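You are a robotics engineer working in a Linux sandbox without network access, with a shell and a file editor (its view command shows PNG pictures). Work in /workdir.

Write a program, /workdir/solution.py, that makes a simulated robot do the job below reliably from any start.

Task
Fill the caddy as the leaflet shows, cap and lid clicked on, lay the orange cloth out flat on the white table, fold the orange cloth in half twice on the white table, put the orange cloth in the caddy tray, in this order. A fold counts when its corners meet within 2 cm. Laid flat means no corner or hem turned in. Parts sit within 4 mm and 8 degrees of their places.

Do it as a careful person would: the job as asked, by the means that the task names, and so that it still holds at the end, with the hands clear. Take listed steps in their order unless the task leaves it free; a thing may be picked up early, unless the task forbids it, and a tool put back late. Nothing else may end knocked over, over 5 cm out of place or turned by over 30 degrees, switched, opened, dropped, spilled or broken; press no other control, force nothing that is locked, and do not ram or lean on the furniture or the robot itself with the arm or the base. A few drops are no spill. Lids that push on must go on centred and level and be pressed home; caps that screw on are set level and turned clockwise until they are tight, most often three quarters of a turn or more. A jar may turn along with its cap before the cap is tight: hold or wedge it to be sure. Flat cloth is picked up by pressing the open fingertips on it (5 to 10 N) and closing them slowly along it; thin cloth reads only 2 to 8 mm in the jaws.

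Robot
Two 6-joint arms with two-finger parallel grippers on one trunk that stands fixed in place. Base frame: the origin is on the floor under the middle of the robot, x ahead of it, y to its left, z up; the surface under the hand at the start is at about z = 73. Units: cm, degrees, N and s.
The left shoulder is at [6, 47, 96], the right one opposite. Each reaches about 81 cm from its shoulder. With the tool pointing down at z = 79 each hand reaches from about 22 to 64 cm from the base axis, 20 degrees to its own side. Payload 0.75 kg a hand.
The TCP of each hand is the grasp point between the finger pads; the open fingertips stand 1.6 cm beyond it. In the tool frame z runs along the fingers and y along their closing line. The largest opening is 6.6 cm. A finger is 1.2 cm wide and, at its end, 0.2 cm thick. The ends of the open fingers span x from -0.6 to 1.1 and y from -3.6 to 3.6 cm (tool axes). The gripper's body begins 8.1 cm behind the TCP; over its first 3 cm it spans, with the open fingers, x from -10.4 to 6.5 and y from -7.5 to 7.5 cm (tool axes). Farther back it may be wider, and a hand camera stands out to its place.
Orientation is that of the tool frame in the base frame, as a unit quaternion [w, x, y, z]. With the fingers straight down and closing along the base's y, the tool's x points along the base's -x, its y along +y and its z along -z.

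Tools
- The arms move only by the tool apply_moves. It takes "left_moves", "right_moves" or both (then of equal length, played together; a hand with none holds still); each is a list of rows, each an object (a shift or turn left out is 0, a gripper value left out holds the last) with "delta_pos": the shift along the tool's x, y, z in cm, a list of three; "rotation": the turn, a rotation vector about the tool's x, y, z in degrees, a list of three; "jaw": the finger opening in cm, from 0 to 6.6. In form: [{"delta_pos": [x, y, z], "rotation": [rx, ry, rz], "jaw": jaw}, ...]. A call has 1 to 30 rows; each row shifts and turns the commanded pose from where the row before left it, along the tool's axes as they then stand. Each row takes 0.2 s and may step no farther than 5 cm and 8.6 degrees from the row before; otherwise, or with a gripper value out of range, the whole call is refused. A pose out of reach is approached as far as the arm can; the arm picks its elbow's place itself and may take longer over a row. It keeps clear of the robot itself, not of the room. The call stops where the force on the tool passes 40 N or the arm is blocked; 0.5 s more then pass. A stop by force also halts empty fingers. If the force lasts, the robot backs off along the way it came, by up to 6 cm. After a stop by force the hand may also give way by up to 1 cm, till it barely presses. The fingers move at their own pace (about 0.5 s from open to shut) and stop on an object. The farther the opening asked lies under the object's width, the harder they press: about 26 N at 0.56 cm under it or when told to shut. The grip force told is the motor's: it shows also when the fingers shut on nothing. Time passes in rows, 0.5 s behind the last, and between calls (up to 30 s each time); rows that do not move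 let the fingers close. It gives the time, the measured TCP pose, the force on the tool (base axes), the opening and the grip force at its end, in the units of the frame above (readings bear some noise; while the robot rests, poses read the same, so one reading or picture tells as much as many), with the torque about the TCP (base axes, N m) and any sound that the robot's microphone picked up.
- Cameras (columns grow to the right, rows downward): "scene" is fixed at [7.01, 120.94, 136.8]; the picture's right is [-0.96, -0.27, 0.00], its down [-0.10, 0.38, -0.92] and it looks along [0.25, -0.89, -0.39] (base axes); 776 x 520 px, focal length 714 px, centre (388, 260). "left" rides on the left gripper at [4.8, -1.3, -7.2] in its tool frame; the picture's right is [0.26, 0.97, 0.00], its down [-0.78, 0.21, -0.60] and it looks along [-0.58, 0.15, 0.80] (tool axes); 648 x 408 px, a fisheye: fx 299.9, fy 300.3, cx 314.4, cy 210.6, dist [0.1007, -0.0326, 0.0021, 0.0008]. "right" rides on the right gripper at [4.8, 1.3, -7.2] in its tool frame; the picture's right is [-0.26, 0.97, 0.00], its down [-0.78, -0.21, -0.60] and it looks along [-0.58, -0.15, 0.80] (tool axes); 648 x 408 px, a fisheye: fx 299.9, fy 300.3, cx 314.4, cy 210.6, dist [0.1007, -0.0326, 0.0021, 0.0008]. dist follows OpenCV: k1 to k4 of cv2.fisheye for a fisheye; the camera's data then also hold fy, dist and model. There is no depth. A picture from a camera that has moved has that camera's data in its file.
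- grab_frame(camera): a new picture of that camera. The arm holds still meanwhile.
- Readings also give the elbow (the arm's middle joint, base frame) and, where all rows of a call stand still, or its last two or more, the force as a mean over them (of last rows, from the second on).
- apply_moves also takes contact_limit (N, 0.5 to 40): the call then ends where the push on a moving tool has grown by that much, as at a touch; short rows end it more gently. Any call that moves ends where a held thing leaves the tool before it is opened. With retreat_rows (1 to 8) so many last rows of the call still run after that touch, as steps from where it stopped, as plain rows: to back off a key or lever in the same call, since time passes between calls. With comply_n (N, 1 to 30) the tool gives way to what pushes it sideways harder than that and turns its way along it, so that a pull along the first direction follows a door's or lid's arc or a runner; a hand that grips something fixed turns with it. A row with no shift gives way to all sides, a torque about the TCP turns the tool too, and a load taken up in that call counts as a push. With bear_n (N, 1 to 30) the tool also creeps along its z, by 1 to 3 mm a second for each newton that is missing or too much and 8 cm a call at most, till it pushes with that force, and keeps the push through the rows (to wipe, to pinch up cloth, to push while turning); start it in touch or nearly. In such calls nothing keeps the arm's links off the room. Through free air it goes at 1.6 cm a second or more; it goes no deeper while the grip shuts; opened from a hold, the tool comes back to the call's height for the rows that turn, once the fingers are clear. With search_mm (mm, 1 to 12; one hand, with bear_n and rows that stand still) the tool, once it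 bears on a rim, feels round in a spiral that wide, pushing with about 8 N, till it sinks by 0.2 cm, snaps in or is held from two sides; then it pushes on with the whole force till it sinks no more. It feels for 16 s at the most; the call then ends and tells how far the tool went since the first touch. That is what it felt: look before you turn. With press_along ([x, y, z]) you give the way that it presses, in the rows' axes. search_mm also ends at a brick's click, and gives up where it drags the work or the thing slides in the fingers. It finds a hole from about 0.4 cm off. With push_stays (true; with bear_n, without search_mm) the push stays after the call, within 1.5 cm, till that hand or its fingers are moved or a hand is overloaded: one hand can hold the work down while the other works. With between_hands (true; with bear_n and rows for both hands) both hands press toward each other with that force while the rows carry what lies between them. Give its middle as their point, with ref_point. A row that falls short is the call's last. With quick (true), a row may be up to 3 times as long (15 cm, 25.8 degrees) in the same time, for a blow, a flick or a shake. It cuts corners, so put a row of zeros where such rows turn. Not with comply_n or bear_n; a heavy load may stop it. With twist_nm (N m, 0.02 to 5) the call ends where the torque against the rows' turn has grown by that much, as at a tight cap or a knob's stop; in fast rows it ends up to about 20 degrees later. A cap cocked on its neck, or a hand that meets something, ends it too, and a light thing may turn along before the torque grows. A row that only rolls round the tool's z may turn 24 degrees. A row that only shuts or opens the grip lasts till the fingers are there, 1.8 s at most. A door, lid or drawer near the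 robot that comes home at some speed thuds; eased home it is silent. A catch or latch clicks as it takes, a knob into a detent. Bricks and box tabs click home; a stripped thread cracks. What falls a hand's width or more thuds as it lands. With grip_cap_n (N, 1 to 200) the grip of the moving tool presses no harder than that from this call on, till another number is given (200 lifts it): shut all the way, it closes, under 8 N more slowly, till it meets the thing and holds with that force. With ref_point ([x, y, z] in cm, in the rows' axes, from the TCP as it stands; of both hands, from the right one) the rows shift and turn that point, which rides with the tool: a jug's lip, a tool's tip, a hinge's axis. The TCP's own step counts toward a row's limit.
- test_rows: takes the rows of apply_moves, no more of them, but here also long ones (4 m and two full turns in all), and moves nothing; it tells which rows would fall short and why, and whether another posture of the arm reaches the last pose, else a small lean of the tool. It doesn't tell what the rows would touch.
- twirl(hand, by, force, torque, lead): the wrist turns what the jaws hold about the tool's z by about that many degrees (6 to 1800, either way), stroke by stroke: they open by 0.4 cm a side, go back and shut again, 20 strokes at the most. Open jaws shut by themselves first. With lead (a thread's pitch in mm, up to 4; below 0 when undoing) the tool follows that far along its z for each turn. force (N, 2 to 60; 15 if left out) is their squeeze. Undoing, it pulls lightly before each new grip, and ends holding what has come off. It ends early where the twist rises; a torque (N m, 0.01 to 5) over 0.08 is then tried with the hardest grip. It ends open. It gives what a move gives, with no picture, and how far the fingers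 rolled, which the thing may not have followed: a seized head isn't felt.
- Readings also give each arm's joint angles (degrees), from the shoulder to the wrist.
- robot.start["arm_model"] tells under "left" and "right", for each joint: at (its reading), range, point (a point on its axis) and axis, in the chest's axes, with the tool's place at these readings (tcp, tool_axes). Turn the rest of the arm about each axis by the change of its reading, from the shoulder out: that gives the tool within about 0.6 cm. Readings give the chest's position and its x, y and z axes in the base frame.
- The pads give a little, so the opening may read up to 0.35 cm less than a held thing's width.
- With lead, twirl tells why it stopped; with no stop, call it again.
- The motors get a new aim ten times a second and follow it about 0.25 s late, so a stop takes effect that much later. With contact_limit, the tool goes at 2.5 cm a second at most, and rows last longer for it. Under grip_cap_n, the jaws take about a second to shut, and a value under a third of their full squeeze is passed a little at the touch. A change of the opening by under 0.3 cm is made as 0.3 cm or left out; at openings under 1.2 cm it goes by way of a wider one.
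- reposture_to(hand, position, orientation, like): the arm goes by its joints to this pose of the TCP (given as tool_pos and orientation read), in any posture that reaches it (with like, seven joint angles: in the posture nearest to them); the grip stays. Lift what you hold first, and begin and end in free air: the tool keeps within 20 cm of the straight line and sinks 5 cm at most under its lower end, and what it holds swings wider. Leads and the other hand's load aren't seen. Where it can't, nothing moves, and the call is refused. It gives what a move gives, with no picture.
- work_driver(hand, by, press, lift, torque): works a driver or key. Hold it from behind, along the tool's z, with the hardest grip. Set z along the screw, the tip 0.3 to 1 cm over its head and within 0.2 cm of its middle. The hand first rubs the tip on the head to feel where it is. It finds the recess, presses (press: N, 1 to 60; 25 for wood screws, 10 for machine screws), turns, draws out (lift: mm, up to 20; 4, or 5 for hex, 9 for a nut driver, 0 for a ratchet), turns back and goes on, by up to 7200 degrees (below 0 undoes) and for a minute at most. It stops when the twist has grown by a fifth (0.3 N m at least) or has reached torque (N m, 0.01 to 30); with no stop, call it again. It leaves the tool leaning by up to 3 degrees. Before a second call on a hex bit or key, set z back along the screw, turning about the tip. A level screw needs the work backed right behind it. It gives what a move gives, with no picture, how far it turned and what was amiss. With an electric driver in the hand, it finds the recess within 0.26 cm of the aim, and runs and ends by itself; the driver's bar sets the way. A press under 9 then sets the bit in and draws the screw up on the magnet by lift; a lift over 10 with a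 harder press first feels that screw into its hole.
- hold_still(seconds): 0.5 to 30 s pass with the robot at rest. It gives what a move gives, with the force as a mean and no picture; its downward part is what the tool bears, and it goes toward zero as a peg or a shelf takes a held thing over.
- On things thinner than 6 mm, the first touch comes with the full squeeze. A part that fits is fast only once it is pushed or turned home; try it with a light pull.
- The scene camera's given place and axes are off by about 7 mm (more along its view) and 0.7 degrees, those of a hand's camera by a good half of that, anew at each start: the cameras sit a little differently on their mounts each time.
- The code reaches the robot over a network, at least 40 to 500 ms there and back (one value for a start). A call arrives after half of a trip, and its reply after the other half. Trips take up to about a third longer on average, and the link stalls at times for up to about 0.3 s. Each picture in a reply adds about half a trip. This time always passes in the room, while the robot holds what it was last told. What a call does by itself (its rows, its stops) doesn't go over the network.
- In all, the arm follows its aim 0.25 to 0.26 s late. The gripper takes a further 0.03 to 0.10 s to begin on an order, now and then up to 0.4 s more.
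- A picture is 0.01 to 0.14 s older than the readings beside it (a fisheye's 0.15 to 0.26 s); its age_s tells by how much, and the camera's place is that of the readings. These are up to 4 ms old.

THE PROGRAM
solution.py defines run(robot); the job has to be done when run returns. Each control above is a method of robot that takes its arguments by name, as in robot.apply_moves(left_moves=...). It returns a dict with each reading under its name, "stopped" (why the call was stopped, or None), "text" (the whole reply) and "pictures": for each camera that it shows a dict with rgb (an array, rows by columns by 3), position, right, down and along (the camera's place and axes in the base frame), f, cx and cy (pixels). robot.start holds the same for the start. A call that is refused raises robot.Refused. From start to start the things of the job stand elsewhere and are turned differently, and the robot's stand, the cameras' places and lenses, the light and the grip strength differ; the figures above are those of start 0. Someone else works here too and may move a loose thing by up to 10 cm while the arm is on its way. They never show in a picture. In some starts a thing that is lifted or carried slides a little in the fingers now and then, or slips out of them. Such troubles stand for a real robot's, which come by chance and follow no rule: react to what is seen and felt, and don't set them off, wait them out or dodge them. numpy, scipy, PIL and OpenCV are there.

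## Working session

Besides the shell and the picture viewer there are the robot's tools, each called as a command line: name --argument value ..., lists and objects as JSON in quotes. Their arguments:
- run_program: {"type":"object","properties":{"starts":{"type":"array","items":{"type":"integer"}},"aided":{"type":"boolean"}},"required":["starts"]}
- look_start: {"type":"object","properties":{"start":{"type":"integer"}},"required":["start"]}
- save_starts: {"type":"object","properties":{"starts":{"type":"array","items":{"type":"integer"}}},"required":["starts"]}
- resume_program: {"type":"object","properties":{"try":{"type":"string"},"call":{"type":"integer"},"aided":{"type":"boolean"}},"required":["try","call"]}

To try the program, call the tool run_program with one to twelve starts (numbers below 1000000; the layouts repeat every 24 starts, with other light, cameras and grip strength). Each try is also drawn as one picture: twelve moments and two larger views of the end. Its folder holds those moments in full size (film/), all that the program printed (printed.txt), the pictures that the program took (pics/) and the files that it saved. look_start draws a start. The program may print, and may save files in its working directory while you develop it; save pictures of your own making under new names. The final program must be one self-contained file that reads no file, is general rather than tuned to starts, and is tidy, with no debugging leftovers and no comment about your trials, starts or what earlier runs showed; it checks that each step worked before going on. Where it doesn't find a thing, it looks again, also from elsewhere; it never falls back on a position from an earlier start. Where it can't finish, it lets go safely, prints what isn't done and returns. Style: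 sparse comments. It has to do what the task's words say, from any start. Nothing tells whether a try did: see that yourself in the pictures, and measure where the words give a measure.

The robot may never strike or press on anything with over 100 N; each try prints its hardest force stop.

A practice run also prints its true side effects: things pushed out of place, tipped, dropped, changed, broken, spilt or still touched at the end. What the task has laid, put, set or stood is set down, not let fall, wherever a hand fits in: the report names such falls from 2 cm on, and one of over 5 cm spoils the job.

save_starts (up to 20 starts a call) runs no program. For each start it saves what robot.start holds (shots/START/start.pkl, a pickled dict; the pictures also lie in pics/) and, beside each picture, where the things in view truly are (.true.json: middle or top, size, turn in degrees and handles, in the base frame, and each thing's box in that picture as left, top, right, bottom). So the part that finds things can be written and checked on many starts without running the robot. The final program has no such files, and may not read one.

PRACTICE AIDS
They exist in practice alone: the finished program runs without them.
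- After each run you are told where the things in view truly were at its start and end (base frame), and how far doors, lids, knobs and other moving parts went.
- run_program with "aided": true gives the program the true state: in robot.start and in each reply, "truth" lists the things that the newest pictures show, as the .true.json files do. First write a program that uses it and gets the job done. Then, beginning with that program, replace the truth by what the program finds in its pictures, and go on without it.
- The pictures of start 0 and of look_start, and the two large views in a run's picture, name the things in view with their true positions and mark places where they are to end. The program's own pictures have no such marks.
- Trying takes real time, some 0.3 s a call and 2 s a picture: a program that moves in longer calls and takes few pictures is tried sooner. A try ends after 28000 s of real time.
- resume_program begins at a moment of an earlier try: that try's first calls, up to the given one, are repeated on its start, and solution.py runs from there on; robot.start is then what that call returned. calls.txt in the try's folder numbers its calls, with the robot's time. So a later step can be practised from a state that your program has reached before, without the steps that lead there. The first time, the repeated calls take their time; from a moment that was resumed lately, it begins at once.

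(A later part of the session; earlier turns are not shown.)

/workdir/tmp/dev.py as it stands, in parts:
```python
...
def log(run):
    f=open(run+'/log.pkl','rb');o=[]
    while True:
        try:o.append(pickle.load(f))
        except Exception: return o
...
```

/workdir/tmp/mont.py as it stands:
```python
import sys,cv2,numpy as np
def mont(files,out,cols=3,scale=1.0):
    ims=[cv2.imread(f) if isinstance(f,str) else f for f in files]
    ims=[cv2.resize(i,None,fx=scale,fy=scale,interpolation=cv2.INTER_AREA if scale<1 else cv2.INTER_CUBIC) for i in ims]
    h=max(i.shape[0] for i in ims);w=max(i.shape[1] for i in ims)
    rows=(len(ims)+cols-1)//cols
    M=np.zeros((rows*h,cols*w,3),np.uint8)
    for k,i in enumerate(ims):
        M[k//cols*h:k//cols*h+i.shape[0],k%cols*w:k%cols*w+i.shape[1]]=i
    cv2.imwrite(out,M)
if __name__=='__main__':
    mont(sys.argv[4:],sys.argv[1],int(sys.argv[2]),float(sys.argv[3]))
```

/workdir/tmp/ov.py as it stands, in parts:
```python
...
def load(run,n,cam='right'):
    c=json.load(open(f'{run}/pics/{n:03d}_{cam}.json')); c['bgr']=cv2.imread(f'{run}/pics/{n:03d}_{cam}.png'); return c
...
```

```bash
cd /workdir && cat src/f_sheet.py src/g_cloth.py
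```

```text
# ---------------------------------------------------------------- the cloth as seen from above

SIDE = 27.0


def across(v):
    return vec(-v[1], v[0])


def angle_between(a, b):
    return abs(wrap(heading(a) - heading(b)))


def line_through(points):
    middle = points.mean(0)
    along = np.linalg.svd(points - middle, full_matrices=False)[2][0]
    return middle, along * np.sign(along @ (points[-1] - points[0]))


class Corner:
    """A convex corner of an outline. Its sides lead ahead and back along the outline and stay straight for runs."""

    def __init__(self, outline, index):
        self.index, self.sides, self.runs, middles = index, [], [], []
        for way in (1, -1):
            points = outline[(index + way * np.arange(len(outline) // 2)) % len(outline)]
            end = 14
            for _ in range(4):
                middle, along = line_through(points[3:min(max(end - 3, 14), 40)])
                end = 3 + int(np.argmax(np.r_[np.abs((points[3:] - middle) @ across(along)) > 0.7, True]))
            middles.append(middle)
            self.sides.append(along)
            self.runs.append(norm(points[end - 1] - points[0]))
        self.angle = angle_between(*self.sides)
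        self.p = outline[index]
        meet = middles[0] + self.sides[0] * np.linalg.lstsq(np.column_stack(self.sides), middles[1] - middles[0], None)[0][0]
        self.blunt = norm(meet - self.p)
        if self.blunt < 1.2:
            self.p = meet
        self.trueness = math.exp(-((self.angle - 88) / 18) ** 2 - (self.blunt / 1.2) ** 2) * min(1, min(self.runs) / 6)


class Sheet:
    """The cloth's outline. Each later group of views overrides the earlier ones where it sees."""
    CELL, STEP, LOW = 0.2, 0.25, vec(18, -62)

    def __init__(self, *groups, level=TABLE + 0.15):
        grid = self.LOW + self.CELL * np.moveaxis(np.indices((290, 580)), 0, -1)
        points = np.dstack([grid, np.full(grid.shape[:2], level)])
        shown = np.full(grid.shape[:2], np.nan, np.float32)
        for views in groups:
            least = np.fmin.reduce([self.cloth_in(view, points) for view in views])
            shown = np.where(np.isnan(least), shown, least)
        self.unseen = np.isnan(shown)
        labels, n = ndimage.label(cv2.morphologyEx((shown > 0.42).view(np.uint8), cv2.MORPH_OPEN, np.ones((3, 3), np.uint8)))
        sizes = np.bincount(labels.ravel(), minlength=2)[1:]
        self.found = sizes.max() * self.CELL ** 2 > 12
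        self.corners, self.whole = [], False
        if not self.found:
            return
        self.mask = ndimage.binary_fill_holes(labels == 1 + sizes.argmax())
        self.mask |= (shown > 0.42) & ndimage.binary_dilation(self.mask, iterations=3)
        self.whole = not (ndimage.binary_dilation(self.mask, iterations=2) & ~self.mask & self.unseen).any()
        self.area = self.mask.sum() * self.CELL ** 2
        self.middle = grid[self.mask].mean(0)
        self.inside = np.float32(self.CELL * np.where(self.mask, ndimage.distance_transform_edt(self.mask) - 0.5,
                                                      0.5 - ndimage.distance_transform_edt(~self.mask)))
        contours = cv2.findContours(self.mask.view(np.uint8), cv2.RETR_EXTERNAL, cv2.CHAIN_APPROX_NONE)[0]
        ring = self.LOW + self.CELL * ndimage.gaussian_filter1d(max(contours, key=len)[:, 0, ::-1] * 1.0, 1, 0, mode='wrap')
        if cv2.contourArea(np.float32(ring), True) < 0:
            ring = ring[::-1]
        ring = np.vstack([ring, ring[:1]])
        along = np.r_[0, np.cumsum(np.linalg.norm(np.diff(ring, axis=0), axis=1))]
        self.outline = np.column_stack([np.interp(np.arange(0, along[-1], self.STEP), along, c) for c in ring.T])
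        ahead, back = np.roll(self.outline, -9, 0) - self.outline, self.outline - np.roll(self.outline, 9, 0)
        bend = wrap(np.degrees(np.arctan2(ahead[:, 1], ahead[:, 0]) - np.arctan2(back[:, 1], back[:, 0])))
        peaks = (bend > 28) & (bend == ndimage.maximum_filter1d(bend, 15, mode='wrap'))
        self.corners = [Corner(self.outline, k) for k in np.flatnonzero(peaks)]

    @staticmethod
    def cloth_in(view, points):
        """How orange each point looks; not a number where something dark or the picture's edge hides it."""
        hue, saturation, value = np.moveaxis(view.hsv, -1, 0)
        orange = saturation * np.clip(2 - np.abs(wrap(hue - COLOURS['orange'][0])) / 9, 0, 1)
        dark = cv2.dilate(((value < 0.42) & (saturation < 0.3)).view(np.uint8), np.ones((5, 5), np.uint8)) > 0
        px = view.pixels(points)
        hidden = (sample(dark.view(np.uint8), px, cv2.INTER_NEAREST) > 0) | ~view.sees(px)
        return np.where(hidden, np.nan, sample(np.float32(orange), px))

    def depth(self, points):
        """How far points lie inside the outline."""
        return sample(self.inside, ((np.asarray(points) - self.LOW) / self.CELL)[..., ::-1])

    def between(self, a, b):
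        """The outline from one corner ahead to another."""
        return np.roll(self.outline, -a.index, 0)[:(b.index - a.index) % len(self.outline) + 1]

    def corner_near(self, p, within):
        near = [c for c in self.corners if norm(c.p - p) < within]
        return min(near, key=lambda c: norm(c.p - p) + abs(c.angle - 88) / 30, default=None)

    def quad(self):
        """The four corners that span most of the cloth, anticlockwise, and how far the outline strays from them."""
        if len(self.corners) < 4:
            return None, 99.0
        best = max(itertools.combinations(self.corners, 4), key=lambda cs: cv2.contourArea(np.float32([c.p for c in cs])))
        stray = max(np.abs((self.between(a, b) - a.p) @ across(unit(b.p - a.p))).max()
                    for a, b in zip(best, best[1:] + best[:1]))
        return np.array([c.p for c in best]), stray


# ---------------------------------------------------------------- laying out and folding

class Pinch:
    def __init__(self, arm, q, opening, cost):
        self.arm, self.q, self.opening, self.cost = arm, q, opening, cost
        self.spot = tip_of(q)[:2]
        self.corner = None


class ClothWork:
    OPENING, FORCE, PACE = 4.0, 7, 0.45

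    def __init__(self, cell):
        self.cell, self.left, self.right = cell, cell.left, cell.right
        self.front, self.back, right_end, left_end = cell.free_table()
        self.y = float(np.clip(0, right_end + 20, max(right_end + 20, left_end - 24)))
        self.far = min(self.back - 3, 6 + math.sqrt(68 ** 2 - (35 + abs(self.y)) ** 2))
        self.views, self.held_at, self.middle = [], None, vec(self.front + 26, self.y - 5)

    def survey(self):
        for _ in range(2):
            target = at(np.clip(self.middle, (38, self.y - 4), (50, self.y + 4)), TABLE)
            self.cell.go({arm: [raised(arm.aim, max(0, 80 - arm.aim[2])),
                                arm.viewing(target, 48, -85 * arm.sign, (0, -7 * arm.sign))]
                          for arm in self.cell.arms}, step=4.8, jaw=6.6, rest=1)
            self.views = [[self.right.look()]]
            sheet = Sheet(*self.views)
            if not sheet.whole:
                self.views.insert(0, [self.left.look()])
                sheet = Sheet(*self.views)
            if sheet.found:
                self.middle = sheet.middle
                if sheet.whole:
                    break
        if not sheet.found:
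            raise Trouble('the cloth was not found')
        return sheet

    def plan_pinch(self, arm, sheet, spot, closing, opening, spin=0.0, turns=range(-90, 90, 15), others=(), margin=0.7):
        """The best pinch near a spot with both fingertips on the cloth, or None.

        closing: the heading that the fingers should close along; spin: how far the hand will be turned after.
        """
        balls = np.vstack([self.cell.obstacles(), *[hand_balls(q) for q in others]])
        middles = spot + np.moveaxis(np.mgrid[-7:7.1:0.2, -7:7.1:0.2], 0, -1).reshape(-1, 2)
        best = None
        for off in turns:
            line = toward(closing + off)
            ends = [s * (opening / 2 + 0.1) * line + t * across(line) for s in (-1, 1) for t in (-0.5, 0.5)]
            inside = np.min([sheet.depth(middles + end) for end in ends], axis=0)
            costs = np.linalg.norm(middles - spot, axis=1) + 5 * np.maximum(margin - inside, 0) + 0.02 * abs(off)
            p = at(middles[costs.argmin()], TABLE)
            for yaw in (arm.yaw_at(p, closing + off + s) for s in (-90, 90)):
                for lean in sorted(range(-36, 37, 3), key=abs):
                    cost = costs.min() + 0.02 * abs(lean) + 0.006 * abs(yaw + spin)
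                    if best and cost > best.cost or abs(yaw + spin - arm.azimuth(vec(42, self.y))) > 150:
                        break
                    q = tip_pose(p, yaw, lean * toward(yaw))
                    if arm.spare(q) > 0.8 and min(clearance(raised(q, z), opening, balls) for z in (0, 4)) > 0.8:
                        best = Pinch(arm, q, opening, cost)
                        break
        return best

    def hover(self, pinches):
        ways = {}
        for pinch in pinches:
            over = pinch.arm.eased(raised(pinch.q, 10))
            ways[pinch.arm] = [raised(over, np.clip(pinch.arm.aim[2] - over[2], 0, 7)), over]
        self.cell.go(ways, step=4.8, jaw=6.6, rest=1)

    def settings(self, plan, attempt):
        return plan.opening + 0.5 * attempt, self.FORCE + 1.5 * attempt, self.PACE

    def pinch(self, plan, spot, margin=0.7):
        """Looks closely from above the planned pinch, then presses and closes. Gives the pinch that holds, or None."""
        arm = plan.arm
        for attempt in range(3):
            sheet = Sheet(*self.views, [arm.look()])
            opening, force, pace = self.settings(plan, attempt)
            corner = sheet.corner_near(spot, 3.0)
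            spot = corner.p if corner else spot
            pinch = sheet.found and self.plan_pinch(arm, sheet, spot, plan.q[3] + 90, opening, -plan.q[3], (0, -15, 15),
                                                    margin=margin + 0.2 * attempt)
            if not pinch:
                return None
            q = pinch.q - np.r_[0.2 * toward(arm.azimuth(pinch.q)), 0, 0, 0, 0]
            arm.go(raised(q, 5), raised(q, 0.6), jaw=opening)
            arm.press(force, rest=4, jaws=np.r_[np.linspace(opening, 0, int(opening / pace) + 1)[1:], 0, 0])
            self.note_pinch(pinch, sheet, attempt)
            if 0.08 < arm.gap < 1.4:
                pinch.spot, pinch.corner = arm.tip[:2], spot
                return pinch
            arm.go(raised(pinch.q, 3), jaw=2.0)
            self.hover([pinch])
        return None

    def note_pinch(self, *a):
        pass

    def release(self, pinches):
        self.cell.play({p.arm: [{'jaw': float(j), 'delta_pos': [0, 0, -0.002]} for j in np.linspace(0.8, p.opening + 0.5, 3)]
                        + p.arm.rows([raised(p.arm.aim, z) for z in (0, 1.5, 3.5, 7)]) for p in pinches})

    def plan_pair(self, sheet, a, b):
        """Pinches at two spots, the left hand's first, and the turn that sets them side by side."""
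        a, b = (a, b) if a[1] > b[1] else (b, a)
        spin = wrap(90 - heading(a - b))
        first = self.plan_pinch(self.left, sheet, a, heading(a - b), self.OPENING, spin)
        second = first and self.plan_pinch(self.right, sheet, b, heading(a - b), self.OPENING, spin, others=[first.q])
        if second and norm(first.spot - second.spot) > 8 and max(first.cost, second.cost) < 8:
            return (first, second), (a, b), spin
        return None

    def choices(self, sheet, again):
        """Pairs of spots to lift the cloth by, the likeliest first. again: the edge held last is to be preferred."""
        pairs = []
        for a, b in itertools.permutations(sheet.corners, 2):
            length, line = norm(b.p - a.p), unit(b.p - a.p)
            edge = sheet.between(a, b)
            stray = np.abs((edge - a.p) @ across(line)).max()
            if self.held_at is not None and 13 < length < SIDE + 2.5 and stray < 2.5 and len(edge) * sheet.STEP < 1.3 * length:
                was_held = max(abs(a.p[0] - self.held_at), abs(b.p[0] - self.held_at)) < 7
                if sheet.area < 0.7 * SIDE ** 2:
                    score = length / SIDE + 0.3 * (a.trueness + b.trueness) - 0.12 * stray - was_held + 0.2 * abs(line[1])
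                else:
                    score = (0.25 * min(length - 25.5, 0) + 0.3 * (a.trueness + b.trueness) - 0.1 * stray
                             + 0.2 * abs(line[1]) + 0.3 * was_held * (1 if again else -1) + 2)
                pairs.append((1 + score, a.p, b.p))
            elif length > 12 and a.index < b.index:
                spots = [c.p + np.clip(max(c.runs) - 3, 0, 4) * c.sides[int(np.argmax(c.runs))] for c in (a, b)]
                sharp = sum(np.clip((130 - c.angle) / 40, 0, 1) - 0.3 * min(c.blunt, 2) for c in (a, b))
                pairs.append((length / 40 + 0.2 * sharp + 0.2 * abs(line[1]), *spots))
        return [pair[1:] for pair in sorted(pairs, key=lambda pair: -pair[0])]

    def side_by_side(self, yaws, x, span, z):
        """Poses of both hands, leaned apart as far as they need to be."""
        for lean in range(0, 40, 4):
            poses = {arm: arm.tip_at(vec(x, self.y + arm.sign * span / 2, TABLE + z), yaw, (0, -arm.sign * lean))
                     for arm, yaw in yaws.items()}
            if clearance(poses[self.left], 0.2, hand_balls(poses[self.right])) > 2.5:
                break
        return poses

    def carry(self, yaws, span, way, **options):
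        poses = [self.side_by_side(yaws, x, span, z) for x, z in way]
        return self.cell.go({arm: [p[arm] for p in poses] for arm in yaws}, **options)

    def holding(self):
        return min(self.left.gap, self.right.gap) > 0.08

    WIPE = False

    def spread(self, sheet, plans, spots, spin):
        """Lifts the cloth by two spots, draws it taut and trails it onto the table."""
        self.hover(plans)
        pinches = []
        for plan, spot in zip(plans, spots):
            pinches.append(self.pinch(plan, spot))
            if not pinches[-1]:
                return self.release([p for p in pinches if p] or plans)
        a, b = (p.spot for p in pinches)
        yaws = {p.arm: p.q[3] + spin for p in pinches}
        span = norm(a - b) - 1.5
        near = self.front + 3
        # A nearly flat cloth is turned over, so that what was tucked under it trails behind and falls open.
        outward = ((sheet.middle - (a + b) / 2) @ across(unit(a - b)) > 2.5) != (sheet.area > 0.7 * SIDE ** 2)
        wipe = self.WIPE and sheet.area > 0.45 * SIDE ** 2
        outward |= wipe
        start, end = (self.front - 1, min(self.far - 1.5, self.front + 31)) if outward else (self.far, near)
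        aloft = max(start, self.front + 6)
        high = self.side_by_side(yaws, aloft, span, 30)
        self.cell.go({arm: [raised(arm.aim, 8), (raised(arm.aim, 30) + q) / 2, q] for arm, q in high.items()})
        while span < 37 and self.holding():
            wanted = span + 2.5
            self.carry(yaws, wanted, [(aloft, 30)])
            span = min(wanted, norm(self.left.tip - self.right.tip) + 0.5)
            self.note_stretch(wanted, span)
            if wanted - span > 0.7:
                span -= 1.2
                break
        self.note_hang()
        hang = np.interp(span, (25, 33), (25.5, 19))
        arch = ((0, 1.1), (0.04, 0.92), (0.23, 0.88), (0.44, 0.76), (0.64, 0.59), (0.8, 0.39), (0.92, 0.2), (0.98, 0.06), (1, 0.015))
        way = [(start + share * (end - start), hang * z) for share, z in arch]
        if wipe and self.holding():
            self.carry(yaws, span, [(self.front - 3.5, 30), (self.front - 3.5, 30), (self.front - 3.5, 17)], step=2.5)
            self.note_hang()
            way = [(self.front + 15, 16)] + way[4:]
        if self.holding() and self.carry(yaws, span, way, step=3) is None:
            self.held_at = end
            self.middle = vec(end - np.sign(end - start) * hang / 2, self.y)
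        else:
            self.carry(yaws, span, [(self.front + 17, 2)])
            self.held_at, self.middle = None, vec(self.front + 17, self.y)
        self.release(pinches)

    def note_stretch(self, *a):
        pass

    def note_hang(self, *a):
        pass

    def shake_out(self, sheet):
        """Lifts the cloth by one corner and trails it across the middle of the table."""
        plans = [(self.plan_pinch(arm, sheet, c.p, heading(sum(c.sides)) + 90, self.OPENING), c)
                 for c in sheet.corners for arm in self.cell.arms]
        plans = [(plan, c) for plan, c in plans if plan]
        if not plans:
            raise Trouble('the cloth is out of reach')
        plan, corner = min(plans, key=lambda pc: pc[0].cost + pc[1].angle / 30)
        arm = plan.arm
        self.hover([plan])
        pinch = self.pinch(plan, corner.p)
        if pinch:
            way = [arm.tip_at(vec(self.front + x, self.y + arm.sign * y, TABLE + z)) for x, y, z in
                   ((19, -8, 38), (19, -6, 31), (17, 8, 17), (15, 16, 4), (14.5, 17, 0.4))]
            self.cell.park(*[other for other in self.cell.arms if other is not arm])
            arm.go(raised(arm.aim, 8), raised(arm.aim, 22), *way)
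            self.release([pinch])
            self.middle = vec(self.front + 17, self.y)
        self.held_at = None

    def is_flat(self, sheet):
        corners, stray = sheet.quad()
        if stray > 2.0 or sheet.area < 0.9 * SIDE ** 2:
            return False
        sides = np.linalg.norm(corners - np.roll(corners, 1, 0), axis=1)
        return sides.min() > SIDE - 2.5 and np.linalg.norm(corners[:2] - corners[2:], axis=1).min() > 1.414 * SIDE - 3

    def lay_flat(self):
        areas, again = [], True
        for _ in range(14):
            sheet = self.survey()
            if self.is_flat(sheet):
                return sheet
            areas.append(sheet.area)
            plan = next(filter(None, (self.plan_pair(sheet, a, b) for a, b in self.choices(sheet, again)[:8])), None)
            stuck = len(areas) > 2 and max(areas[-2:]) < min(areas[-3] + 40, 0.6 * SIDE ** 2)
            if plan and not stuck:
                self.spread(sheet, *plan)
                again = not again or sheet.area < 0.7 * SIDE ** 2
            else:
                self.shake_out(sheet)
                areas = []
        raise Trouble('the cloth would not lie flat')
```

```bash
cd /workdir && cat src/h_fold.py exp/common.py exp/clothlog.py exp/res.py exp/f8.py exp/c5.py; cat mk.sh
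```

```text
class Hem:
    """A hand at an edge of the cloth. inward leads into the cloth; along leads from a corner along the edge."""

    def __init__(self, arm, corner, inward, along, inset, yaw, pitch=0):
        self.arm, self.corner, self.inward, self.along, self.inset = arm, corner, inward, along, inset
        self.yaw, self.pitch = arm.yaw_at(corner, yaw), pitch
        self.depth, self.level, self.held = 0.0, 0.0, inward

    def pose(self, p, z, lean, inward=None):
        """Leaned so that the fingers point into the cloth, and pitched as far as the reach asks for."""
        inward = self.inward if inward is None else inward
        yaw = self.yaw + wrap(heading(inward) - heading(self.inward))
        poses = [tip_pose(at(p, TABLE + z), yaw, lean * inward + pitch * toward(yaw)) for pitch in range(self.pitch, 40, 2)]
        return next((q for q in poses if self.arm.spare(q) > 0.7), max(poses, key=self.arm.spare))


class Folding(ClothWork):
    LEAN, OUTSIDE = 25, 0.7

    @staticmethod
    def edge_of(sheet, p, inward):
        """Where a line through p enters the cloth."""
        steps = np.arange(-4, 4, 0.05)[:, None]
        inside = np.max([sheet.depth(p + steps * inward + t * across(inward)) for t in (-0.6, 0, 0.6)], 0) > 0
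        return p + inward * steps[inside.argmax()] if inside.any() and not inside[0] else p

    def shut(self, arm, force):
        for _ in range(3):
            if not arm.press(force, jaws=np.r_[np.linspace(arm.gap, 0, int(arm.gap / self.PACE) + 2)[1:], 0, 0]):
                break

    def over(self, hems, opening):
        ways = {}
        for hem in hems:
            q = hem.pose(hem.corner + hem.inset * hem.along + hem.inward, 6, 2)
            ways[hem.arm] = [hem.arm.eased(raised(q, np.clip(hem.arm.aim[2] - q[2], 0, 10))), q]
        self.cell.go(ways, step=4.8, jaw=opening, rest=1)

    def take_hem(self, hem, opening, least, thickness):
        """One finger pins the cloth while the other, on the table, pushes the hem up between them."""
        arm = hem.arm
        for roll in (2, 0, 4):
            sheet = Sheet(*self.views, [arm.look()], level=TABLE + thickness)
            seen = sheet.corner_near(hem.corner, 3.5)
            hem.corner = seen.p if seen else hem.corner
            edge = self.edge_of(sheet, hem.corner + hem.inset * hem.along, hem.inward)
            lag = np.r_[(arm.aim - arm.now)[:2], 0, 0, 0, 0]
            arm.go(hem.pose(edge + (opening / 2 - self.OUTSIDE) * hem.inward, 0.7, roll) + 0.5 * lag, jaw=opening)
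            arm.press(14, rest=4)
            hem.level = arm.tip[2] - TABLE - thickness
            seen = Sheet([arm.look()], level=arm.tip[2]).corner_near(hem.corner, 2.0)
            hem.corner = seen.p if seen else hem.corner
            pinned = arm.tip[:2] + opening / 2 * hem.inward - hem.corner
            hem.depth, inset = pinned @ hem.inward, pinned @ hem.along
            self.shut(arm, 14)
            self.note_hem(hem, roll, inset, seen)
            if least < arm.gap < 0.75:
                hem.inset = inset
                return True
            arm.go(raised(arm.aim, 1.5), jaw=1.5)
            self.over([hem], opening)
        return False

    def note_hem(self, *a):
        pass

    def note_step(self, *a):
        pass

    def let_go(self, hems):
        """Opens a little and draws the fingers back along themselves."""
        self.cell.go({hem.arm: [hem.arm.aim] for hem in hems}, jaw=1.6, rest=1)
        self.cell.go({hem.arm: [hem.arm.aim - np.r_[back * hem.arm.R[:, 2] + at(out * hem.held, 0), 0, 0, 0]
                                for back, out in ((1, 0.8), (3, 1.6), (8, 1.6))] for hem in hems}, step=1.5)

    def land(self, hems, corners, inward):
        """Lowers the held flap so that its corners come onto those below. inward leads from these to the fold."""
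        def poses(share, height, lags=None):
            ways = {}
            for k, (hem, corner) in enumerate(zip(hems, corners)):
                flap = SIDE / 2 - hem.depth
                p = corner + hem.inset * hem.along + (hem.depth + share * flap) * inward + (lags[k] if lags else 0)
                lean = min(self.LEAN * (1 - share ** 2), 4 * (p[0] - 27.5) if inward[0] > 0.5 else 90)
                ways[hem.arm] = [hem.pose(p, hem.level + max(height * flap, 1.3), lean * np.sign(inward @ hem.inward))]
            return ways

        for share, height in ((0.68, 0.78), (0.38, 0.52)):
            self.cell.go(poses(share, height), step=2.5, rest=1)
            for k, hem in enumerate(hems):
                seen = Sheet([hem.arm.look()], level=TABLE + hem.level + 0.2).corner_near(corners[k], 3 + 3 * share)
                corners[k] = seen.p if seen and abs(seen.angle - 90) < 35 else corners[k]
                self.note_step('land %.2f %s seen %s' % (share, hem.arm.side[0], seen and (seen.p.round(1), round(seen.angle))))
        near = poses(0.08, 0.25)
        self.cell.go(near, step=2, rest=1)
        self.note_step('near')
        self.cell.go(poses(0, 0, [0.7 * arm.miss(way[0])[:2] for arm, way in near.items()]), step=2, rest=1)
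        self.note_step('down', [(c + h.inset * h.along + h.depth * inward).round(1) for h, c in zip(hems, corners)])
        for hem in hems:
            hem.held = inward
        self.let_go(hems)
        self.note_step('off')

    def first_fold(self, sheet):
        """Lifts the cloth by its near edge, lays half of it down and lowers the rest onto that."""
        corners = sheet.quad()[0]
        order = corners[np.argsort(corners[:, 0])]
        near = order[:2][np.argsort(-order[:2, 1])]
        line = unit(near[0] - near[1])
        hems = [Hem(arm, corner, -across(line), -arm.sign * line, 1.6, heading(-arm.sign * line), 14)
                for arm, corner in zip(self.cell.arms, near)]
        self.over(hems, 3.2)
        if not all(self.take_hem(hem, 3.2, 0.05, 0.1) for hem in hems):
            return self.let_go(hems)
        depth = np.mean([hem.depth for hem in hems])
        free, flap, ahead = SIDE - depth, SIDE / 2 - depth, vec(1, 0)
        self.cell.go({hem.arm: [hem.pose(hem.arm.tip[:2] + s * hem.inward, z, lean) for s, z, lean in ((1.5, 5, 15), (4, 15, self.LEAN))]
                      for hem in hems}, step=3)
        self.note_step('lifted')
        for hem in hems:
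            hem.yaw += wrap(-heading(hem.inward))
            hem.inward, hem.along = ahead, vec(0, -hem.arm.sign)
        corners = [vec(max(31.5, self.front + 2.5), 6.5 + hem.arm.sign * (SIDE / 2 - 0.15)) for hem in hems]
        for way in (((4, free + 4), (-3, free + 4), (-2.5, free - 1)), ((2, free - 3.5), (7.5, free - 6.5), (12.5, flap + 3), (13.5, flap))):
            self.cell.go({hem.arm: [hem.pose(corner + hem.inset * hem.along + s * ahead, z, 15 * (s < 10)) for s, z in way]
                          for hem, corner in zip(hems, corners)}, step=2.5)
            self.note_step('hang')
        self.land(hems, corners, ahead)
        self.middle = np.mean(corners, 0) + SIDE / 4 * ahead

    @staticmethod
    def box_of(sheet):
        """Near right, near left, far right and far left corner of a folded cloth."""
        corners = cv2.boxPoints(cv2.minAreaRect(np.float32(sheet.outline))).astype(float)
        order = corners[np.argsort(corners[:, 0])]
        return [p for pair in (order[:2], order[2:]) for p in pair[np.argsort(pair[:, 1])]]

    def second_fold(self, sheet):
        """Turns the right end over onto the left one, like a page."""
        source, target, far, _ = self.box_of(sheet)
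        way = unit(target - source)
        hem = Hem(self.left, source, way, -across(way), 5.5, heading(way) - 90)
        self.cell.park(self.right)
        self.over([hem], 3.8)
        if not self.take_hem(hem, 3.8, 0.15, 0.2):
            return self.let_go([hem])
        flap, start = SIDE / 2 - hem.depth, self.left.tip[:2]
        for share, height in ((0.15, 0.45), (0.5, 0.85), (0.85, 1.0)):
            self.left.go(hem.pose(start + share * flap * way, 1.5 + height * flap, 0), step=2.5)
            self.note_step('page')
        seen = Sheet([self.left.look()], level=TABLE + hem.level + 0.2).corner_near(target, 5)
        corners = [seen.p if seen else target]
        self.land([hem], corners, -way)
        self.middle = corners[0] + SIDE / 4 * (hem.along - way)

    def stow(self, sheet):
        """Takes the last fold and trails the cloth over the tray's wall."""
        corner, loose, _, _ = self.box_of(sheet)
        way, arm, caddy = unit(loose - corner), self.right, self.cell.caddy
        hem = Hem(arm, corner, way, -across(way), 6, heading(way) - 90)
        self.cell.park(self.left)
        self.over([hem], 4.2)
        if not self.take_hem(hem, 4.2, 0.2, 0.4):
            return self.let_go([hem])
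        inward, x = toward(caddy.yaw + 90), hem.inset - SIDE / 4
        arm.go(hem.pose(arm.tip[:2] - 1.5 * way, 5, 15), step=2)
        self.note_step('stow up')
        hem.pitch = 10
        for y, z in ((14, 9), (5, 9), (0, 8), (hem.depth - 5, 5), (hem.depth - SIDE / 4 - 0.5, 2.2)):
            arm.go(hem.pose(caddy.world([x, y, 0]), hem.level + z, self.LEAN, inward), step=2.5)
            self.note_step('stow')
        self.let_go([hem])
        self.note_step('off')

import pickle, time, os


class Logged:
    def __init__(self, robot):
        self._r = robot; self.start = robot.start; self.Refused = robot.Refused
        self._f = open('log.pkl', 'wb'); self.n = 0; self.t0 = time.time(); self.last = robot.start; self.truth = {}
        self._dump('start', {}, robot.start)
    def _dump(self, name, kw, r):
        r = dict(r)
        for t in r.get('truth') or []: self.truth[t['name']] = t
        if r.get('pictures'):
            r['pictures'] = {c: dict(p, rgb=None) for c, p in r['pictures'].items()}
        pickle.dump((self.n, name, kw, r, time.time() - self.t0), self._f); self._f.flush()
    def __getattr__(self, name):
        fn = getattr(self._r, name)
        def call(**kw):
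            r = fn(**kw); self.n += 1; self.last = r
            self._dump(name, kw, r)
            if r.get('stopped') or 'out of reach' in r['text']: note(self.n, 'STOP', (r.get('stopped') or '')[:90] or [l for l in r['text'].split(chr(10)) if 'out of reach' in l][0][:20])
            return r
        return call

np.set_printoptions(precision=2, suppress=True, linewidth=170)
START = int(os.getcwd().split('start')[-1]) if 'start' in os.getcwd() else -1



_notes = open('notes.txt', 'w')
def note(*a):
    print(*[round(float(x), 2) if isinstance(x, (float, np.floating)) else x for x in a], file=_notes, flush=True)


def calibrate(c):
    """aided: caddy from the truth"""
    robot = c.robot
    t = robot.truth['caddy tray']; c.caddy = Caddy(t['top'][:2], t['yaw'] + 90)
    c.sight(c.right, c.first[c.right], 1.5, 3.5, 8)
    c.park(c.left)
    for arm in (c.right, c.left):
        o = c.caddy.world([3, 0, 0])
        arm.go(c.facing(arm, vec(28, o[1] if arm is c.right else max(o[1] + 22, -8), 102), o), rest=1)
        v = arm.look()
        t = robot.truth['caddy tray']; c.caddy = Caddy(t['top'][:2], t['yaw'] + 90)
        ok = c.sight(arm, v, 0.6, 3.5, 8); arm.shift = np.zeros(3); v = arm.placed(v)
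        c.sight(arm, v, 0.1, 2.0, 4)
        note(arm.side[0].upper(), ok, turn_of(arm.twist), arm.shift)
        c.park(arm)


def clear_parts(c):
    o = c.caddy.origin; last = None
    for n in ['screen spray', 'putty tin', 'spray cap', 'putty lid']:
        t = c.robot.truth.get(n)
        if t is None or t['centre'][1] < o[1] + 7: continue
        p = vec(*t['centre']); z = 77 if n == 'screen spray' else 72.9
        arm = c.right if p[1] < 0 else c.left
        if last not in (None, arm): c.park(last)
        last = arm
        q = arm.tip_at(at(p, z)); arm.go(raised(q, 14), raised(q, 3), q, jaw=6.6, step=4.8); arm.jaw(0, rest=1)
        g = arm.tip_at(vec(o[0] - 24, p[1], z + 14), None)
        arm.go(raised(q, 12), g, step=4.8); arm.jaw(6.6)


def cloth(robot):
    t = robot.truth['orange cloth']
    return np.array(t['own_corners']), t


def aided_room(c):
    T = c.robot.truth; tb = T['white table']['top']; o = c.caddy.origin
    front = tb[0] - 32
    balls = [(16.5 - 2, y, 81, 2) for y in np.arange(-50, 50, 2.)]
    for e in (-9.2, 9.2):
        for u in np.arange(-9.2, 9.3, 1.0): balls += [(*c.caddy.world([u, e, 1.7]), 0.5), (*c.caddy.world([e, u, 1.7]), 0.5)]
    for (x, y, ri, ro, top), h in zip(Caddy.SOCKETS.values(), (4.6, 11.6, 11)):
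        balls += [(*c.caddy.world([x, y, z]), ro) for z in np.arange(1, h - ro + 0.5, 1.0)]
    balls += [(front + 38 + 0.49 * h + 1, y, 73 + h, 1) for y in np.arange(o[1] - 10, o[1] + 44, 2) for h in np.arange(0, 27, 2)]
    balls += [(front + 25.4, o[1] + 74, 73, 11)]
    balls = np.array(balls)
    c.obstacles = lambda: balls
    c.free_table = lambda: (front, front + 37.5, o[1] + 9.5, o[1] + 62)

def plan_pic(v, x=(20, 66), y=(-32, 36), cell=0.16):
    g = np.stack(np.meshgrid(np.arange(x[1], x[0], -cell), np.arange(y[1], y[0], -cell), indexing='ij'), -1)
    px = v.pixels(np.dstack([g, np.full(g.shape[:2], 73.2)]))
    im = sample(v.rgb / v.white * 215, px); ok = v.sees(px)
    return np.clip(im, 0, 255)[:, :, ::-1], ok, lambda p: tuple(int(round(a)) for a in ((y[1] - p[1]) / cell, (x[1] - p[0]) / cell))


class Watched(Folding):
    k = 0; im = None; used = None
    def save(self):
        if self.im is not None: cv2.imwrite('s%02d.png' % self.k, self.im)
    def dump(self):
        c = self.cell
        st = dict(arms={a.side: {k: v for k, v in vars(a).items() if k not in ('rig', 'mount')} for a in c.arms},
                  mounts={a.side: vars(a.mount) for a in c.arms}, caddy=(c.caddy.origin, c.caddy.yaw), truth=c.robot.truth,
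                  work=dict(held_at=self.held_at, middle=self.middle))
        pickle.dump(st, open('state%03d.pkl' % c.robot.n, 'wb'))
    def survey(self):
        S = super().survey(); robot = self.cell.robot
        a, oa, f = plan_pic(self.views[-1][0], y=(self.y - 25, self.y + 25))
        self.im = np.ascontiguousarray(a.astype(np.uint8)); self.f = f; self.k += 1
        txt = ''
        if 'orange cloth' in robot.truth:
            C, t = cloth(robot); txt = '%.2f' % t['lies_open']
            for i, p in enumerate(C): cv2.circle(self.im, f(p), 3, [(255, 0, 0), (255, 255, 0), (255, 0, 255), (255, 255, 255)][i], -1 if p[2] < 73.22 else 1)
            note(robot.n, 'SURVEY', self.k, 'area', S.area / 729, 'open', txt, C.round(1).ravel(), 'flat', self.is_flat(S), 'stray', S.quad()[1])
        else: note(robot.n, 'SURVEY', self.k, 'area', S.area / 729)
        for c in S.corners: cv2.circle(self.im, f(c.p), 1, (0, 200, 0), -1)
        cv2.putText(self.im, '%d/%d a%.2f %s' % (START, self.k, S.area / 729, txt), (4, 14), 0, .5, (0, 0, 255), 1)
        self.save(); self.dump()
        return S
    def note_pinch(self, p, sheet, attempt):
        arm = p.arm; line = toward(p.q[3] + 90) * p.opening / 2; t = arm.tip[:2]
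        m = min(sheet.depth(t + line), sheet.depth(t - line))
        note(self.cell.robot.n, ' pinch', arm.side[0], attempt, p.spot.round(1), 'off', (arm.tip - at(p.spot, 73)).round(1), 'yaw', round(p.q[3]), 'lean', round(norm(p.q[4:])), 'op', p.opening, 'margin', float(m), 'GAP', arm.gap, self.used)
        col = (0, 0, 0) if arm.gap > 0.08 else (0, 0, 255)
        cv2.line(self.im, self.f(t + line), self.f(t - line), col, 1); cv2.putText(self.im, '%.2f' % arm.gap, self.f(t + (1.5, 2)), 0, .35, col, 1); self.save()
    def note_stretch(self, wanted, span):
        note('   stretch', wanted, span, self.left.gap, self.right.gap)
    def note_hang(self):
        self.right.look()
        if 'orange cloth' in self.cell.robot.truth: note(self.cell.robot.n, '   hang', self.right.tip.round(1), cloth(self.cell.robot)[0].ravel())
    def note_hem(self, hem, roll, inset, seen):
        a = hem.arm
        note(self.cell.robot.n, ' HEM', a.side[0], 'roll', roll, 'tilt', a.now[4:].round(), 'corner', hem.corner.round(1), bool(seen), 'depth', hem.depth, 'inset', inset, 'level', hem.level, 'GAP', a.gap)
        if self.PICS: a.look()
    PICS = False
    def note_step(self, label, *a):
        c = self.cell
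        if 'orange cloth' in c.robot.truth:
            note(c.robot.n, '  ', label, *a, *['%s %s %.2f' % (x.side[0].upper(), x.tip.round(1), x.gap) for x in c.arms if x.gap < 2], '|', ' '.join(str(p) for p in cloth(c.robot)[0]))
        if self.PICS and not label.startswith('land'):
            for x in c.arms:
                if x.gap < 2: x.look()
    def shake_out(self, sheet):
        note('  SHAKE'); super().shake_out(sheet)

def restore(robot, path):
    st = pickle.load(open(path, 'rb'))
    c = object.__new__(Cell); c.robot = robot; c.heard = ''
    for side in ('left', 'right'):
        a = object.__new__(Arm); vars(a).update(st['arms'][side]); a.rig = c
        a.mount = object.__new__(Mount); vars(a.mount).update(st['mounts'][side])
        setattr(c, side, a)
    c.arms = (c.left, c.right); c.caddy = Caddy(*st['caddy'])
    for k, t in st['truth'].items(): robot.truth.setdefault(k, t)
    return c, st


def tell(c, label):
    note(c.robot.n, label, 'L', c.left.tip.round(1), c.left.gap, 'R', c.right.tip.round(1), c.right.gap, '|', ' '.join(str(p) for p in cloth(c.robot)[0]))

def spread_of(robot):
    C = cloth(robot)[0]; return np.array(sorted(norm(C[i] - C[j]) for i in range(4) for j in range(i))).round(1)


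def run(robot):
    robot = Logged(robot)
    c, st = restore(robot, {3: '/workdir/runs/010_start3/state068.pkl', 7: '/workdir/runs/010_start7/state083.pkl'}[START])
    aided_room(c)
    w = Watched(c); vars(w).update(st['work']); w.PICS = True
    w.first_fold(w.survey()); note('SPREAD', spread_of(robot))
    w.second_fold(w.survey()); note('SPREAD', spread_of(robot))
    w.stow(w.survey()); note('SPREAD', spread_of(robot))
    c.right.go(c.right.viewing(c.caddy.origin, 30, 0)); c.right.look(); note('tray', c.caddy.origin)

def run(robot):
    robot = Logged(robot)
    c = Cell(robot)
    calibrate(c); aided_room(c); clear_parts(c)
    w = Watched(c)
    w.FOLD_LEAN = (20, 0, 28)[START % 3]
    w.WIPE = START % 2 == 1
    rng = np.random.default_rng(START)
    def settings(plan, attempt):
        w.used = (float(rng.choice([3.2, 4.8])) if plan.opening == w.OPENING else plan.opening, int(rng.choice([6, 10])), float(rng.choice([0.32, 0.6])))
        return w.used
    w.settings = settings
    n = [0]; flat = w.is_flat
    def is_flat(sheet):
        return flat(sheet) or (w.k >= 5 and sheet.area > 0.8 * 729 and sheet.quad()[0] is not None)
    w.is_flat = is_flat
    survey = w.survey
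    def limited():
        S = survey()
        if w.k > 5 and not w.is_flat(S): raise Trouble('enough')
        return S
    w.survey = limited
    try:
        sheet = w.lay_flat()
    except Trouble as e:
        note(e); return
    w.survey = survey
    note('FLAT')
    w.first_fold(sheet)
    arm = w.second_fold(w.survey())
    w.stow(w.survey(), arm); w.right.go(w.right.viewing(c.caddy.origin, 30, 20), jaw=6.6, rest=1); w.right.look(); note('END', cloth(robot)[0].ravel(), c.caddy.origin)
#!/bin/bash
# usage: mk.sh file...  -> solution.py
cd /workdir; cat "$@" > solution.py; python3 -m py_compile solution.py && rm -rf __pycache__ && wc -l solution.py
```

View /workdir/start0/pics/000_scene.png

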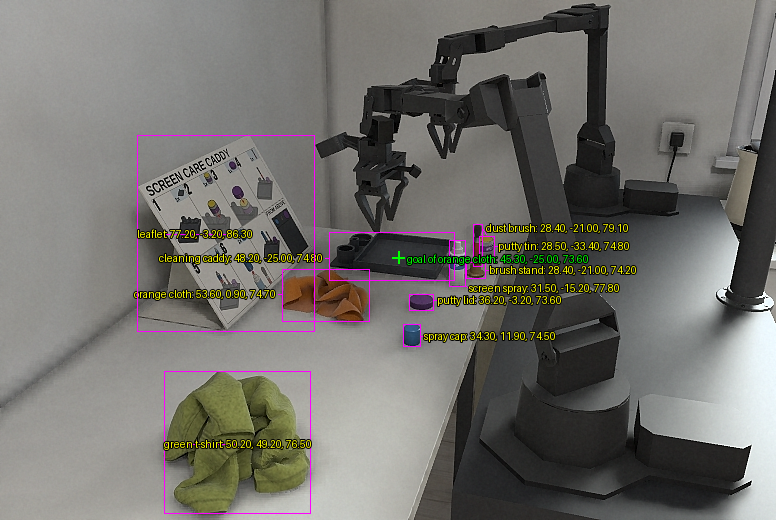

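View /workdir/start0/pics/000_right.png

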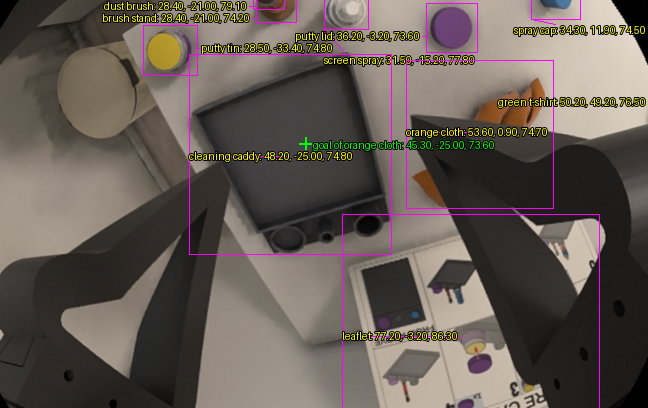

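```bash
cd /workdir && cat tmp/dev.py; ls shots/0 shots/0/pics; cat shots/0/pics/*scene.true.json | head -c 3500; python3 - <<'E'
import pickle
f=open('runs/024_start3/log.pkl','rb')
while True:
    try: n,name,kw,r,t=pickle.load(f)
    except EOFError: break
    if 'out of reach' in r['text']:
        print(n,[l for l in r['text'].split('\n') if 'out of reach' in l][0][:500], r['left_joint angles'], r['left_tool_pos'])
E
```

```text
import sys,glob,json,pickle,os
sys.path.insert(0,'/workdir/tmp')
from mont import mont
for _f in sorted(glob.glob('/workdir/src/[a-z]_*.py')): exec(compile(open(_f).read(),_f,'exec'))
np.set_printoptions(precision=2,suppress=True,linewidth=170)
def pic(run,n,cam):
    c=json.load(open(f'{run}/pics/{n:03d}_{cam}.json')); c['rgb']=cv2.imread(f'{run}/pics/{n:03d}_{cam}.png')[:,:,::-1]; return c
def log(run):
    f=open(run+'/log.pkl','rb');o=[]
    while True:
        try:o.append(pickle.load(f))
        except Exception: return o
def shots(run,cam=None):
    """(n,cam,picture,last readings,truth) for each picture of a run"""
    files=sorted(glob.glob(run+'/pics/*.png'),key=lambda f:int(os.path.basename(f).split('_')[0]));o=[];last=None
    js=[(f,json.load(open(f[:-3]+'json'))) for f in files]; k=0
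    for e in log(run):
        r=e[3]
        if 'left_tool_pos' in r: last=r
        for c,p in (r.get('pictures') or {}).items():
            m=[i for i,(f,j) in enumerate(js) if f.endswith(c+'.png') and np.allclose(j['position'],p['position']) and j['age_s']==p['age_s']]
            if not m: continue
            f=js.pop(m[0])[0]
            if cam and c!=cam: continue
            o.append((int(os.path.basename(f).split('_')[0]),c,dict(p,rgb=cv2.imread(f)[:,:,::-1]),last,{t['name']:t for t in r.get('truth',[])}))
    return o
def canvas(v,sc=1.5,g=0.75):
    return cv2.resize(np.clip((v.rgb[:,:,::-1]/255.)**g*290,0,255).astype(np.uint8),None,fx=sc,fy=sc,interpolation=cv2.INTER_CUBIC)
def dots(im,px,sc=1.5,col=(0,255,0),r=1):
    for q in np.reshape(px,(-1,2)):
        if np.all(np.abs(q)<5000): cv2.circle(im,tuple(np.int32(((q+.5)*sc-.5)*16)),int(r*16),col,-1,cv2.LINE_AA,4)
def gn(res,x,its=3,c=1.0,nrob=None):
    x=np.array(x,float)
    for _ in range(its):
        r=res(x);J=np.column_stack([(res(x+1e-4*e)-r)/1e-4 for e in np.eye(len(x))]);d=np.zeros(len(x))
        for _ in range(6):
            m=r+J@d;w=1/(1+(m/c)**2)
            if nrob is not None:w[nrob:]=1
            H=J.T@(w[:,None]*J);d=-np.linalg.solve(H,J.T@(w*r))
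        x=x+d
    return x,res(x),np.sqrt(np.diag(np.linalg.inv(H)))
def views_of(run, cams=('left','right'), aided_cal=True):
    """views of a run with the calibration redone from the true caddy"""
    class R0: pass
    L=log(run); rb=R0(); rb.start=L[0][3]; rig=Rig(rb); out=[]; done=set()
    for n,cam,p,r,T in shots(run):
        if cam not in cams: continue
        arm=getattr(rig,cam); arm.read(r); v=arm.placed(View(p)); v.n=n; v.cam=cam; v.T=T
        if cam not in done and 'caddy tray' in T and (cam=='right' or n>0):
            t=T['caddy tray']; cad=Caddy(t['top'][:2],t['yaw']+90); b=v.R,v.p
            if cad.locate(v,v.tool_p,1.0,3.5,8)[0]>0.45: arm.correct(v); arm.shift*=0; done.add(cam)
            else: v.R,v.p=b
        out.append(v)
    return out
def plan_pic(v,x=(18,72),y=(-35,45),cell=0.2):
    g=np.stack(np.meshgrid(np.arange(x[1],x[0],-cell),np.arange(y[1],y[0],-cell),indexing='ij'),-1)
    px=v.pixels(np.dstack([g,np.full(g.shape[:2],73.2)]))
    im=sample(v.rgb/v.white*210,px)*(0.3+0.7*v.sees(px))[...,None]
    return np.ascontiguousarray(np.clip(im,0,255).astype(np.uint8)[:,:,::-1]), lambda p:np.stack([(y[1]-np.asarray(p)[...,1])/cell,(x[1]-np.asarray(p)[...,0])/cell],-1)
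def resumed_views(run, state):
    """views of a resumed run, placed with the calibration in a state file"""
    st=pickle.load(open(state,'rb')); arms={}
    for side in ('left','right'):
        a=object.__new__(Arm); vars(a).update(st['arms'][side]); a.mount=object.__new__(Mount); vars(a.mount).update(st['mounts'][side]); arms[side]=a
    out=[]
    for n,cam,p,r,T in shots(run):
        if cam=='scene' or r is None: continue
        a=arms[cam]; a.read(r); v=a.placed(View(p)); v.n=n; v.cam=cam; v.T=T; v.gap=a.gap; out.append(v)
    return out
shots/0:
pics
start.pkl

shots/0/pics:
000_left.json
000_left.png
000_left.true.json
000_right.json
000_right.png
000_right.true.json
000_scene.json
000_scene.png
000_scene.true.json
{"time_s": 0.0, "things": [{"name": "screen spray", "centre": [31.5, -15.2, 77.8], "size": [3.1, 3.1, 9.6], "yaw": 131.0, "tilt": 0, "foot_top_z": [73.0, 82.6], "box": [449, 240, 465, 286]}, {"name": "dust brush", "centre": [28.4, -21.0, 79.1], "size": [1.8, 1.8, 11.0], "yaw": -84.0, "tilt": 0, "foot_top_z": [73.6, 84.6], "box": [473, 224, 482, 266]}, {"name": "putty tin", "centre": [28.5, -33.4, 74.8], "size": [4.3, 4.3, 3.7], "yaw": -22.0, "tilt": 0, "foot_top_z": [73.0, 76.7], "box": [479, 236, 494, 257]}, {"name": "spray cap", "centre": [34.3, 11.9, 74.5], "size": [3.0, 3.0, 3.0], "yaw": 134.0, "tilt": 0, "foot_top_z": [73.0, 76.0], "box": [403, 324, 420, 346]}, {"name": "putty lid", "centre": [36.2, -3.2, 73.6], "size": [4.8, 4.8, 1.3], "yaw": 49.0, "tilt": 0, "foot_top_z": [73.0, 74.3], "box": [409, 294, 433, 310]}, {"name": "orange cloth", "centre": [53.6, 0.9, 74.7], "corners": [[54.4, -11.3, 73.1], [60.0, -8.0, 74.2], [61.9, 6.6, 73.1], [44.5, 8.4, 74.0]], "top_z": 78.4, "own_corners": [[44.5, 8.4, 74.0], [47.2, 2.6, 73.1], [54.4, -11.3, 73.1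], [58.9, 3.6, 75.0]], "lies_open": 0.3, "box": [282, 269, 369, 321]}, {"name": "white table", "top": [56.8, 28.0, 73.0], "size": [132.0, 64.0], "yaw": -90.0}, {"name": "caddy tray", "top": [45.3, -25.0, 73.6], "size": [18.0, 18.0], "yaw": -90.0}, {"name": "brush stand", "centre": [28.4, -21.0, 74.2], "size": [3.9, 3.9, 2.4], "yaw": -84.0, "tilt": 0, "foot_top_z": [73.0, 75.4], "box": [466, 262, 485, 278]}, {"name": "cleaning caddy", "centre": [48.2, -25.0, 74.8], "size": [18.8, 24.6, 3.6], "yaw": -90.0, "tilt": 0, "foot_top_z": [73.0, 76.6], "box": [329, 232, 454, 280]}, {"name": "leaflet", "centre": [77.2, -3.2, 86.3], "size": [42.0, 19.3, 26.5], "yaw": -91.0, "tilt": 0, "foot_top_z": [73.0, 99.5], "box": [137, 135, 314, 331]}, {"name": "green t-shirt", "centre": [50.2, 49.2, 76.5], "corners": [[38.7, 52.1, 73.3], [55.3, 40.5, 79.0], [59.8, 48.9, 76.1], [49.1, 61.5, 73.3]], "top_z": 83.3, "own_corners": [[52.6, 43.1, 73.1], [47.9, 48.2, 73.1], [51.2, 59.9, 73.1], [54.0, 51.6, 73.1]], "lies_open": 0.17, "neck": [52.3, 50.7, 80.7], "box": [164, 371, 310, 513]}]}28 left hand out of reach, approached as far as the arm can: row 4 (row 4: the arm can't take that pose from this posture; short by 0.9 cm and 2.0 degrees) [37.7, 20.2, 0.0, 125.9, 66.5, 5.4, -120.7] [39.02, 19.23, 80.26]
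31 left hand out of reach, approached as far as the arm can: row 2 (row 2: joint 6 at its end (1 is at the shoulder); short by 1.8 cm and 3.0 degrees) [40.6, 20.1, 0.0, 127.7, 85.9, 1.2, -137.8] [38.02, 19.0, 79.83]
34 left hand out of reach, approached as far as the arm can: row 1 (row 1: joint 6 at its end (1 is at the shoulder); short by 1.1 cm and 1.0 degrees) [41.3, 20.1, 0.0, 128.2, 88.8, 1.0, -140.2] [37.42, 18.91, 79.61]
38 left hand out of reach, approached as far as the arm can: row 2 (row 2: the arm can't take that pose from this posture; short by 1.1 cm and 0.0 degrees) [42.3, 17.9, 0.0, 130.9, 87.7, 0.5, -138.8] [36.02, 19.4, 79.94]
41 left hand out of reach, approached as far as the arm can: row 2 (row 2: the arm can't take that pose from this posture; short by 4.4 cm and 3.0 degrees) [42.4, 17.8, 0.0, 130.9, 87.6, 0.3, -138.4] [36.04, 19.44, 80.03]
44 left hand out of reach, approached as far as the arm can: row 1 (row 1: the arm can't take that pose from this posture; short by 1.8 cm and 6.0 degrees) [42.4, 17.7, 0.0, 131.0, 88.2, 0.4, -138.9] [35.98, 19.44, 80.05]
46 left hand out of reach, approached as far as the arm can: row 1 (row 1: the arm can't take that pose from this posture; short by 1.8 cm and 6.0 degrees) [42.7, 17.7, 0.0, 131.0, 88.7, 0.3, -138.1] [35.88, 19.31, 80.07]
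47 left hand out of reach, approached as far as the arm can: row 1 (row 1: the arm can't take that pose from this posture; short by 0.0 cm and 0.0 degrees) [42.7, 17.7, 0.0, 131.0, 88.9, 0.3, -138.3] [35.88, 19.31, 80.08]
49 left hand out of reach, approached as far as the arm can: row 1 (row 1: the arm can't take that pose from this posture; short by 0.0 cm and 0.0 degrees) [42.7, 17.7, 0.0, 131.0, 88.8, 0.2, -138.3] [35.89, 19.31, 80.08]
50 left hand out of reach, approached as far as the arm can: row 1 (row 1: the arm can't take that pose from this posture; short by 0.0 cm and 0.0 degrees) [42.7, 17.7, 0.0, 131.0, 88.7, 0.5, -138.9] [35.84, 19.26, 80.08]
51 left hand out of reach, approached as far as the arm can: row 1 (row 1: the arm can't take that pose from this posture; short by 0.0 cm and 0.0 degrees) [42.7, 17.7, 0.0, 131.0, 88.3, 0.5, -138.7] [35.84, 19.23, 80.04]
53 left hand out of reach, approached as far as the arm can: row 1 (row 1: the arm can't take that pose from this posture; short by 1.2 cm and 0.0 degrees) [42.7, 17.7, 0.0, 131.0, 87.8, 0.6, -138.1] [35.81, 19.2, 80.04]
54 left hand out of reach, approached as far as the arm can: row 1 (row 1: the arm can't take that pose from this posture; short by 1.5 cm and 6.0 degrees) [43.3, 17.7, 0.0, 131.0, 88.0, -0.3, -135.9] [35.71, 19.07, 80.08]
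```

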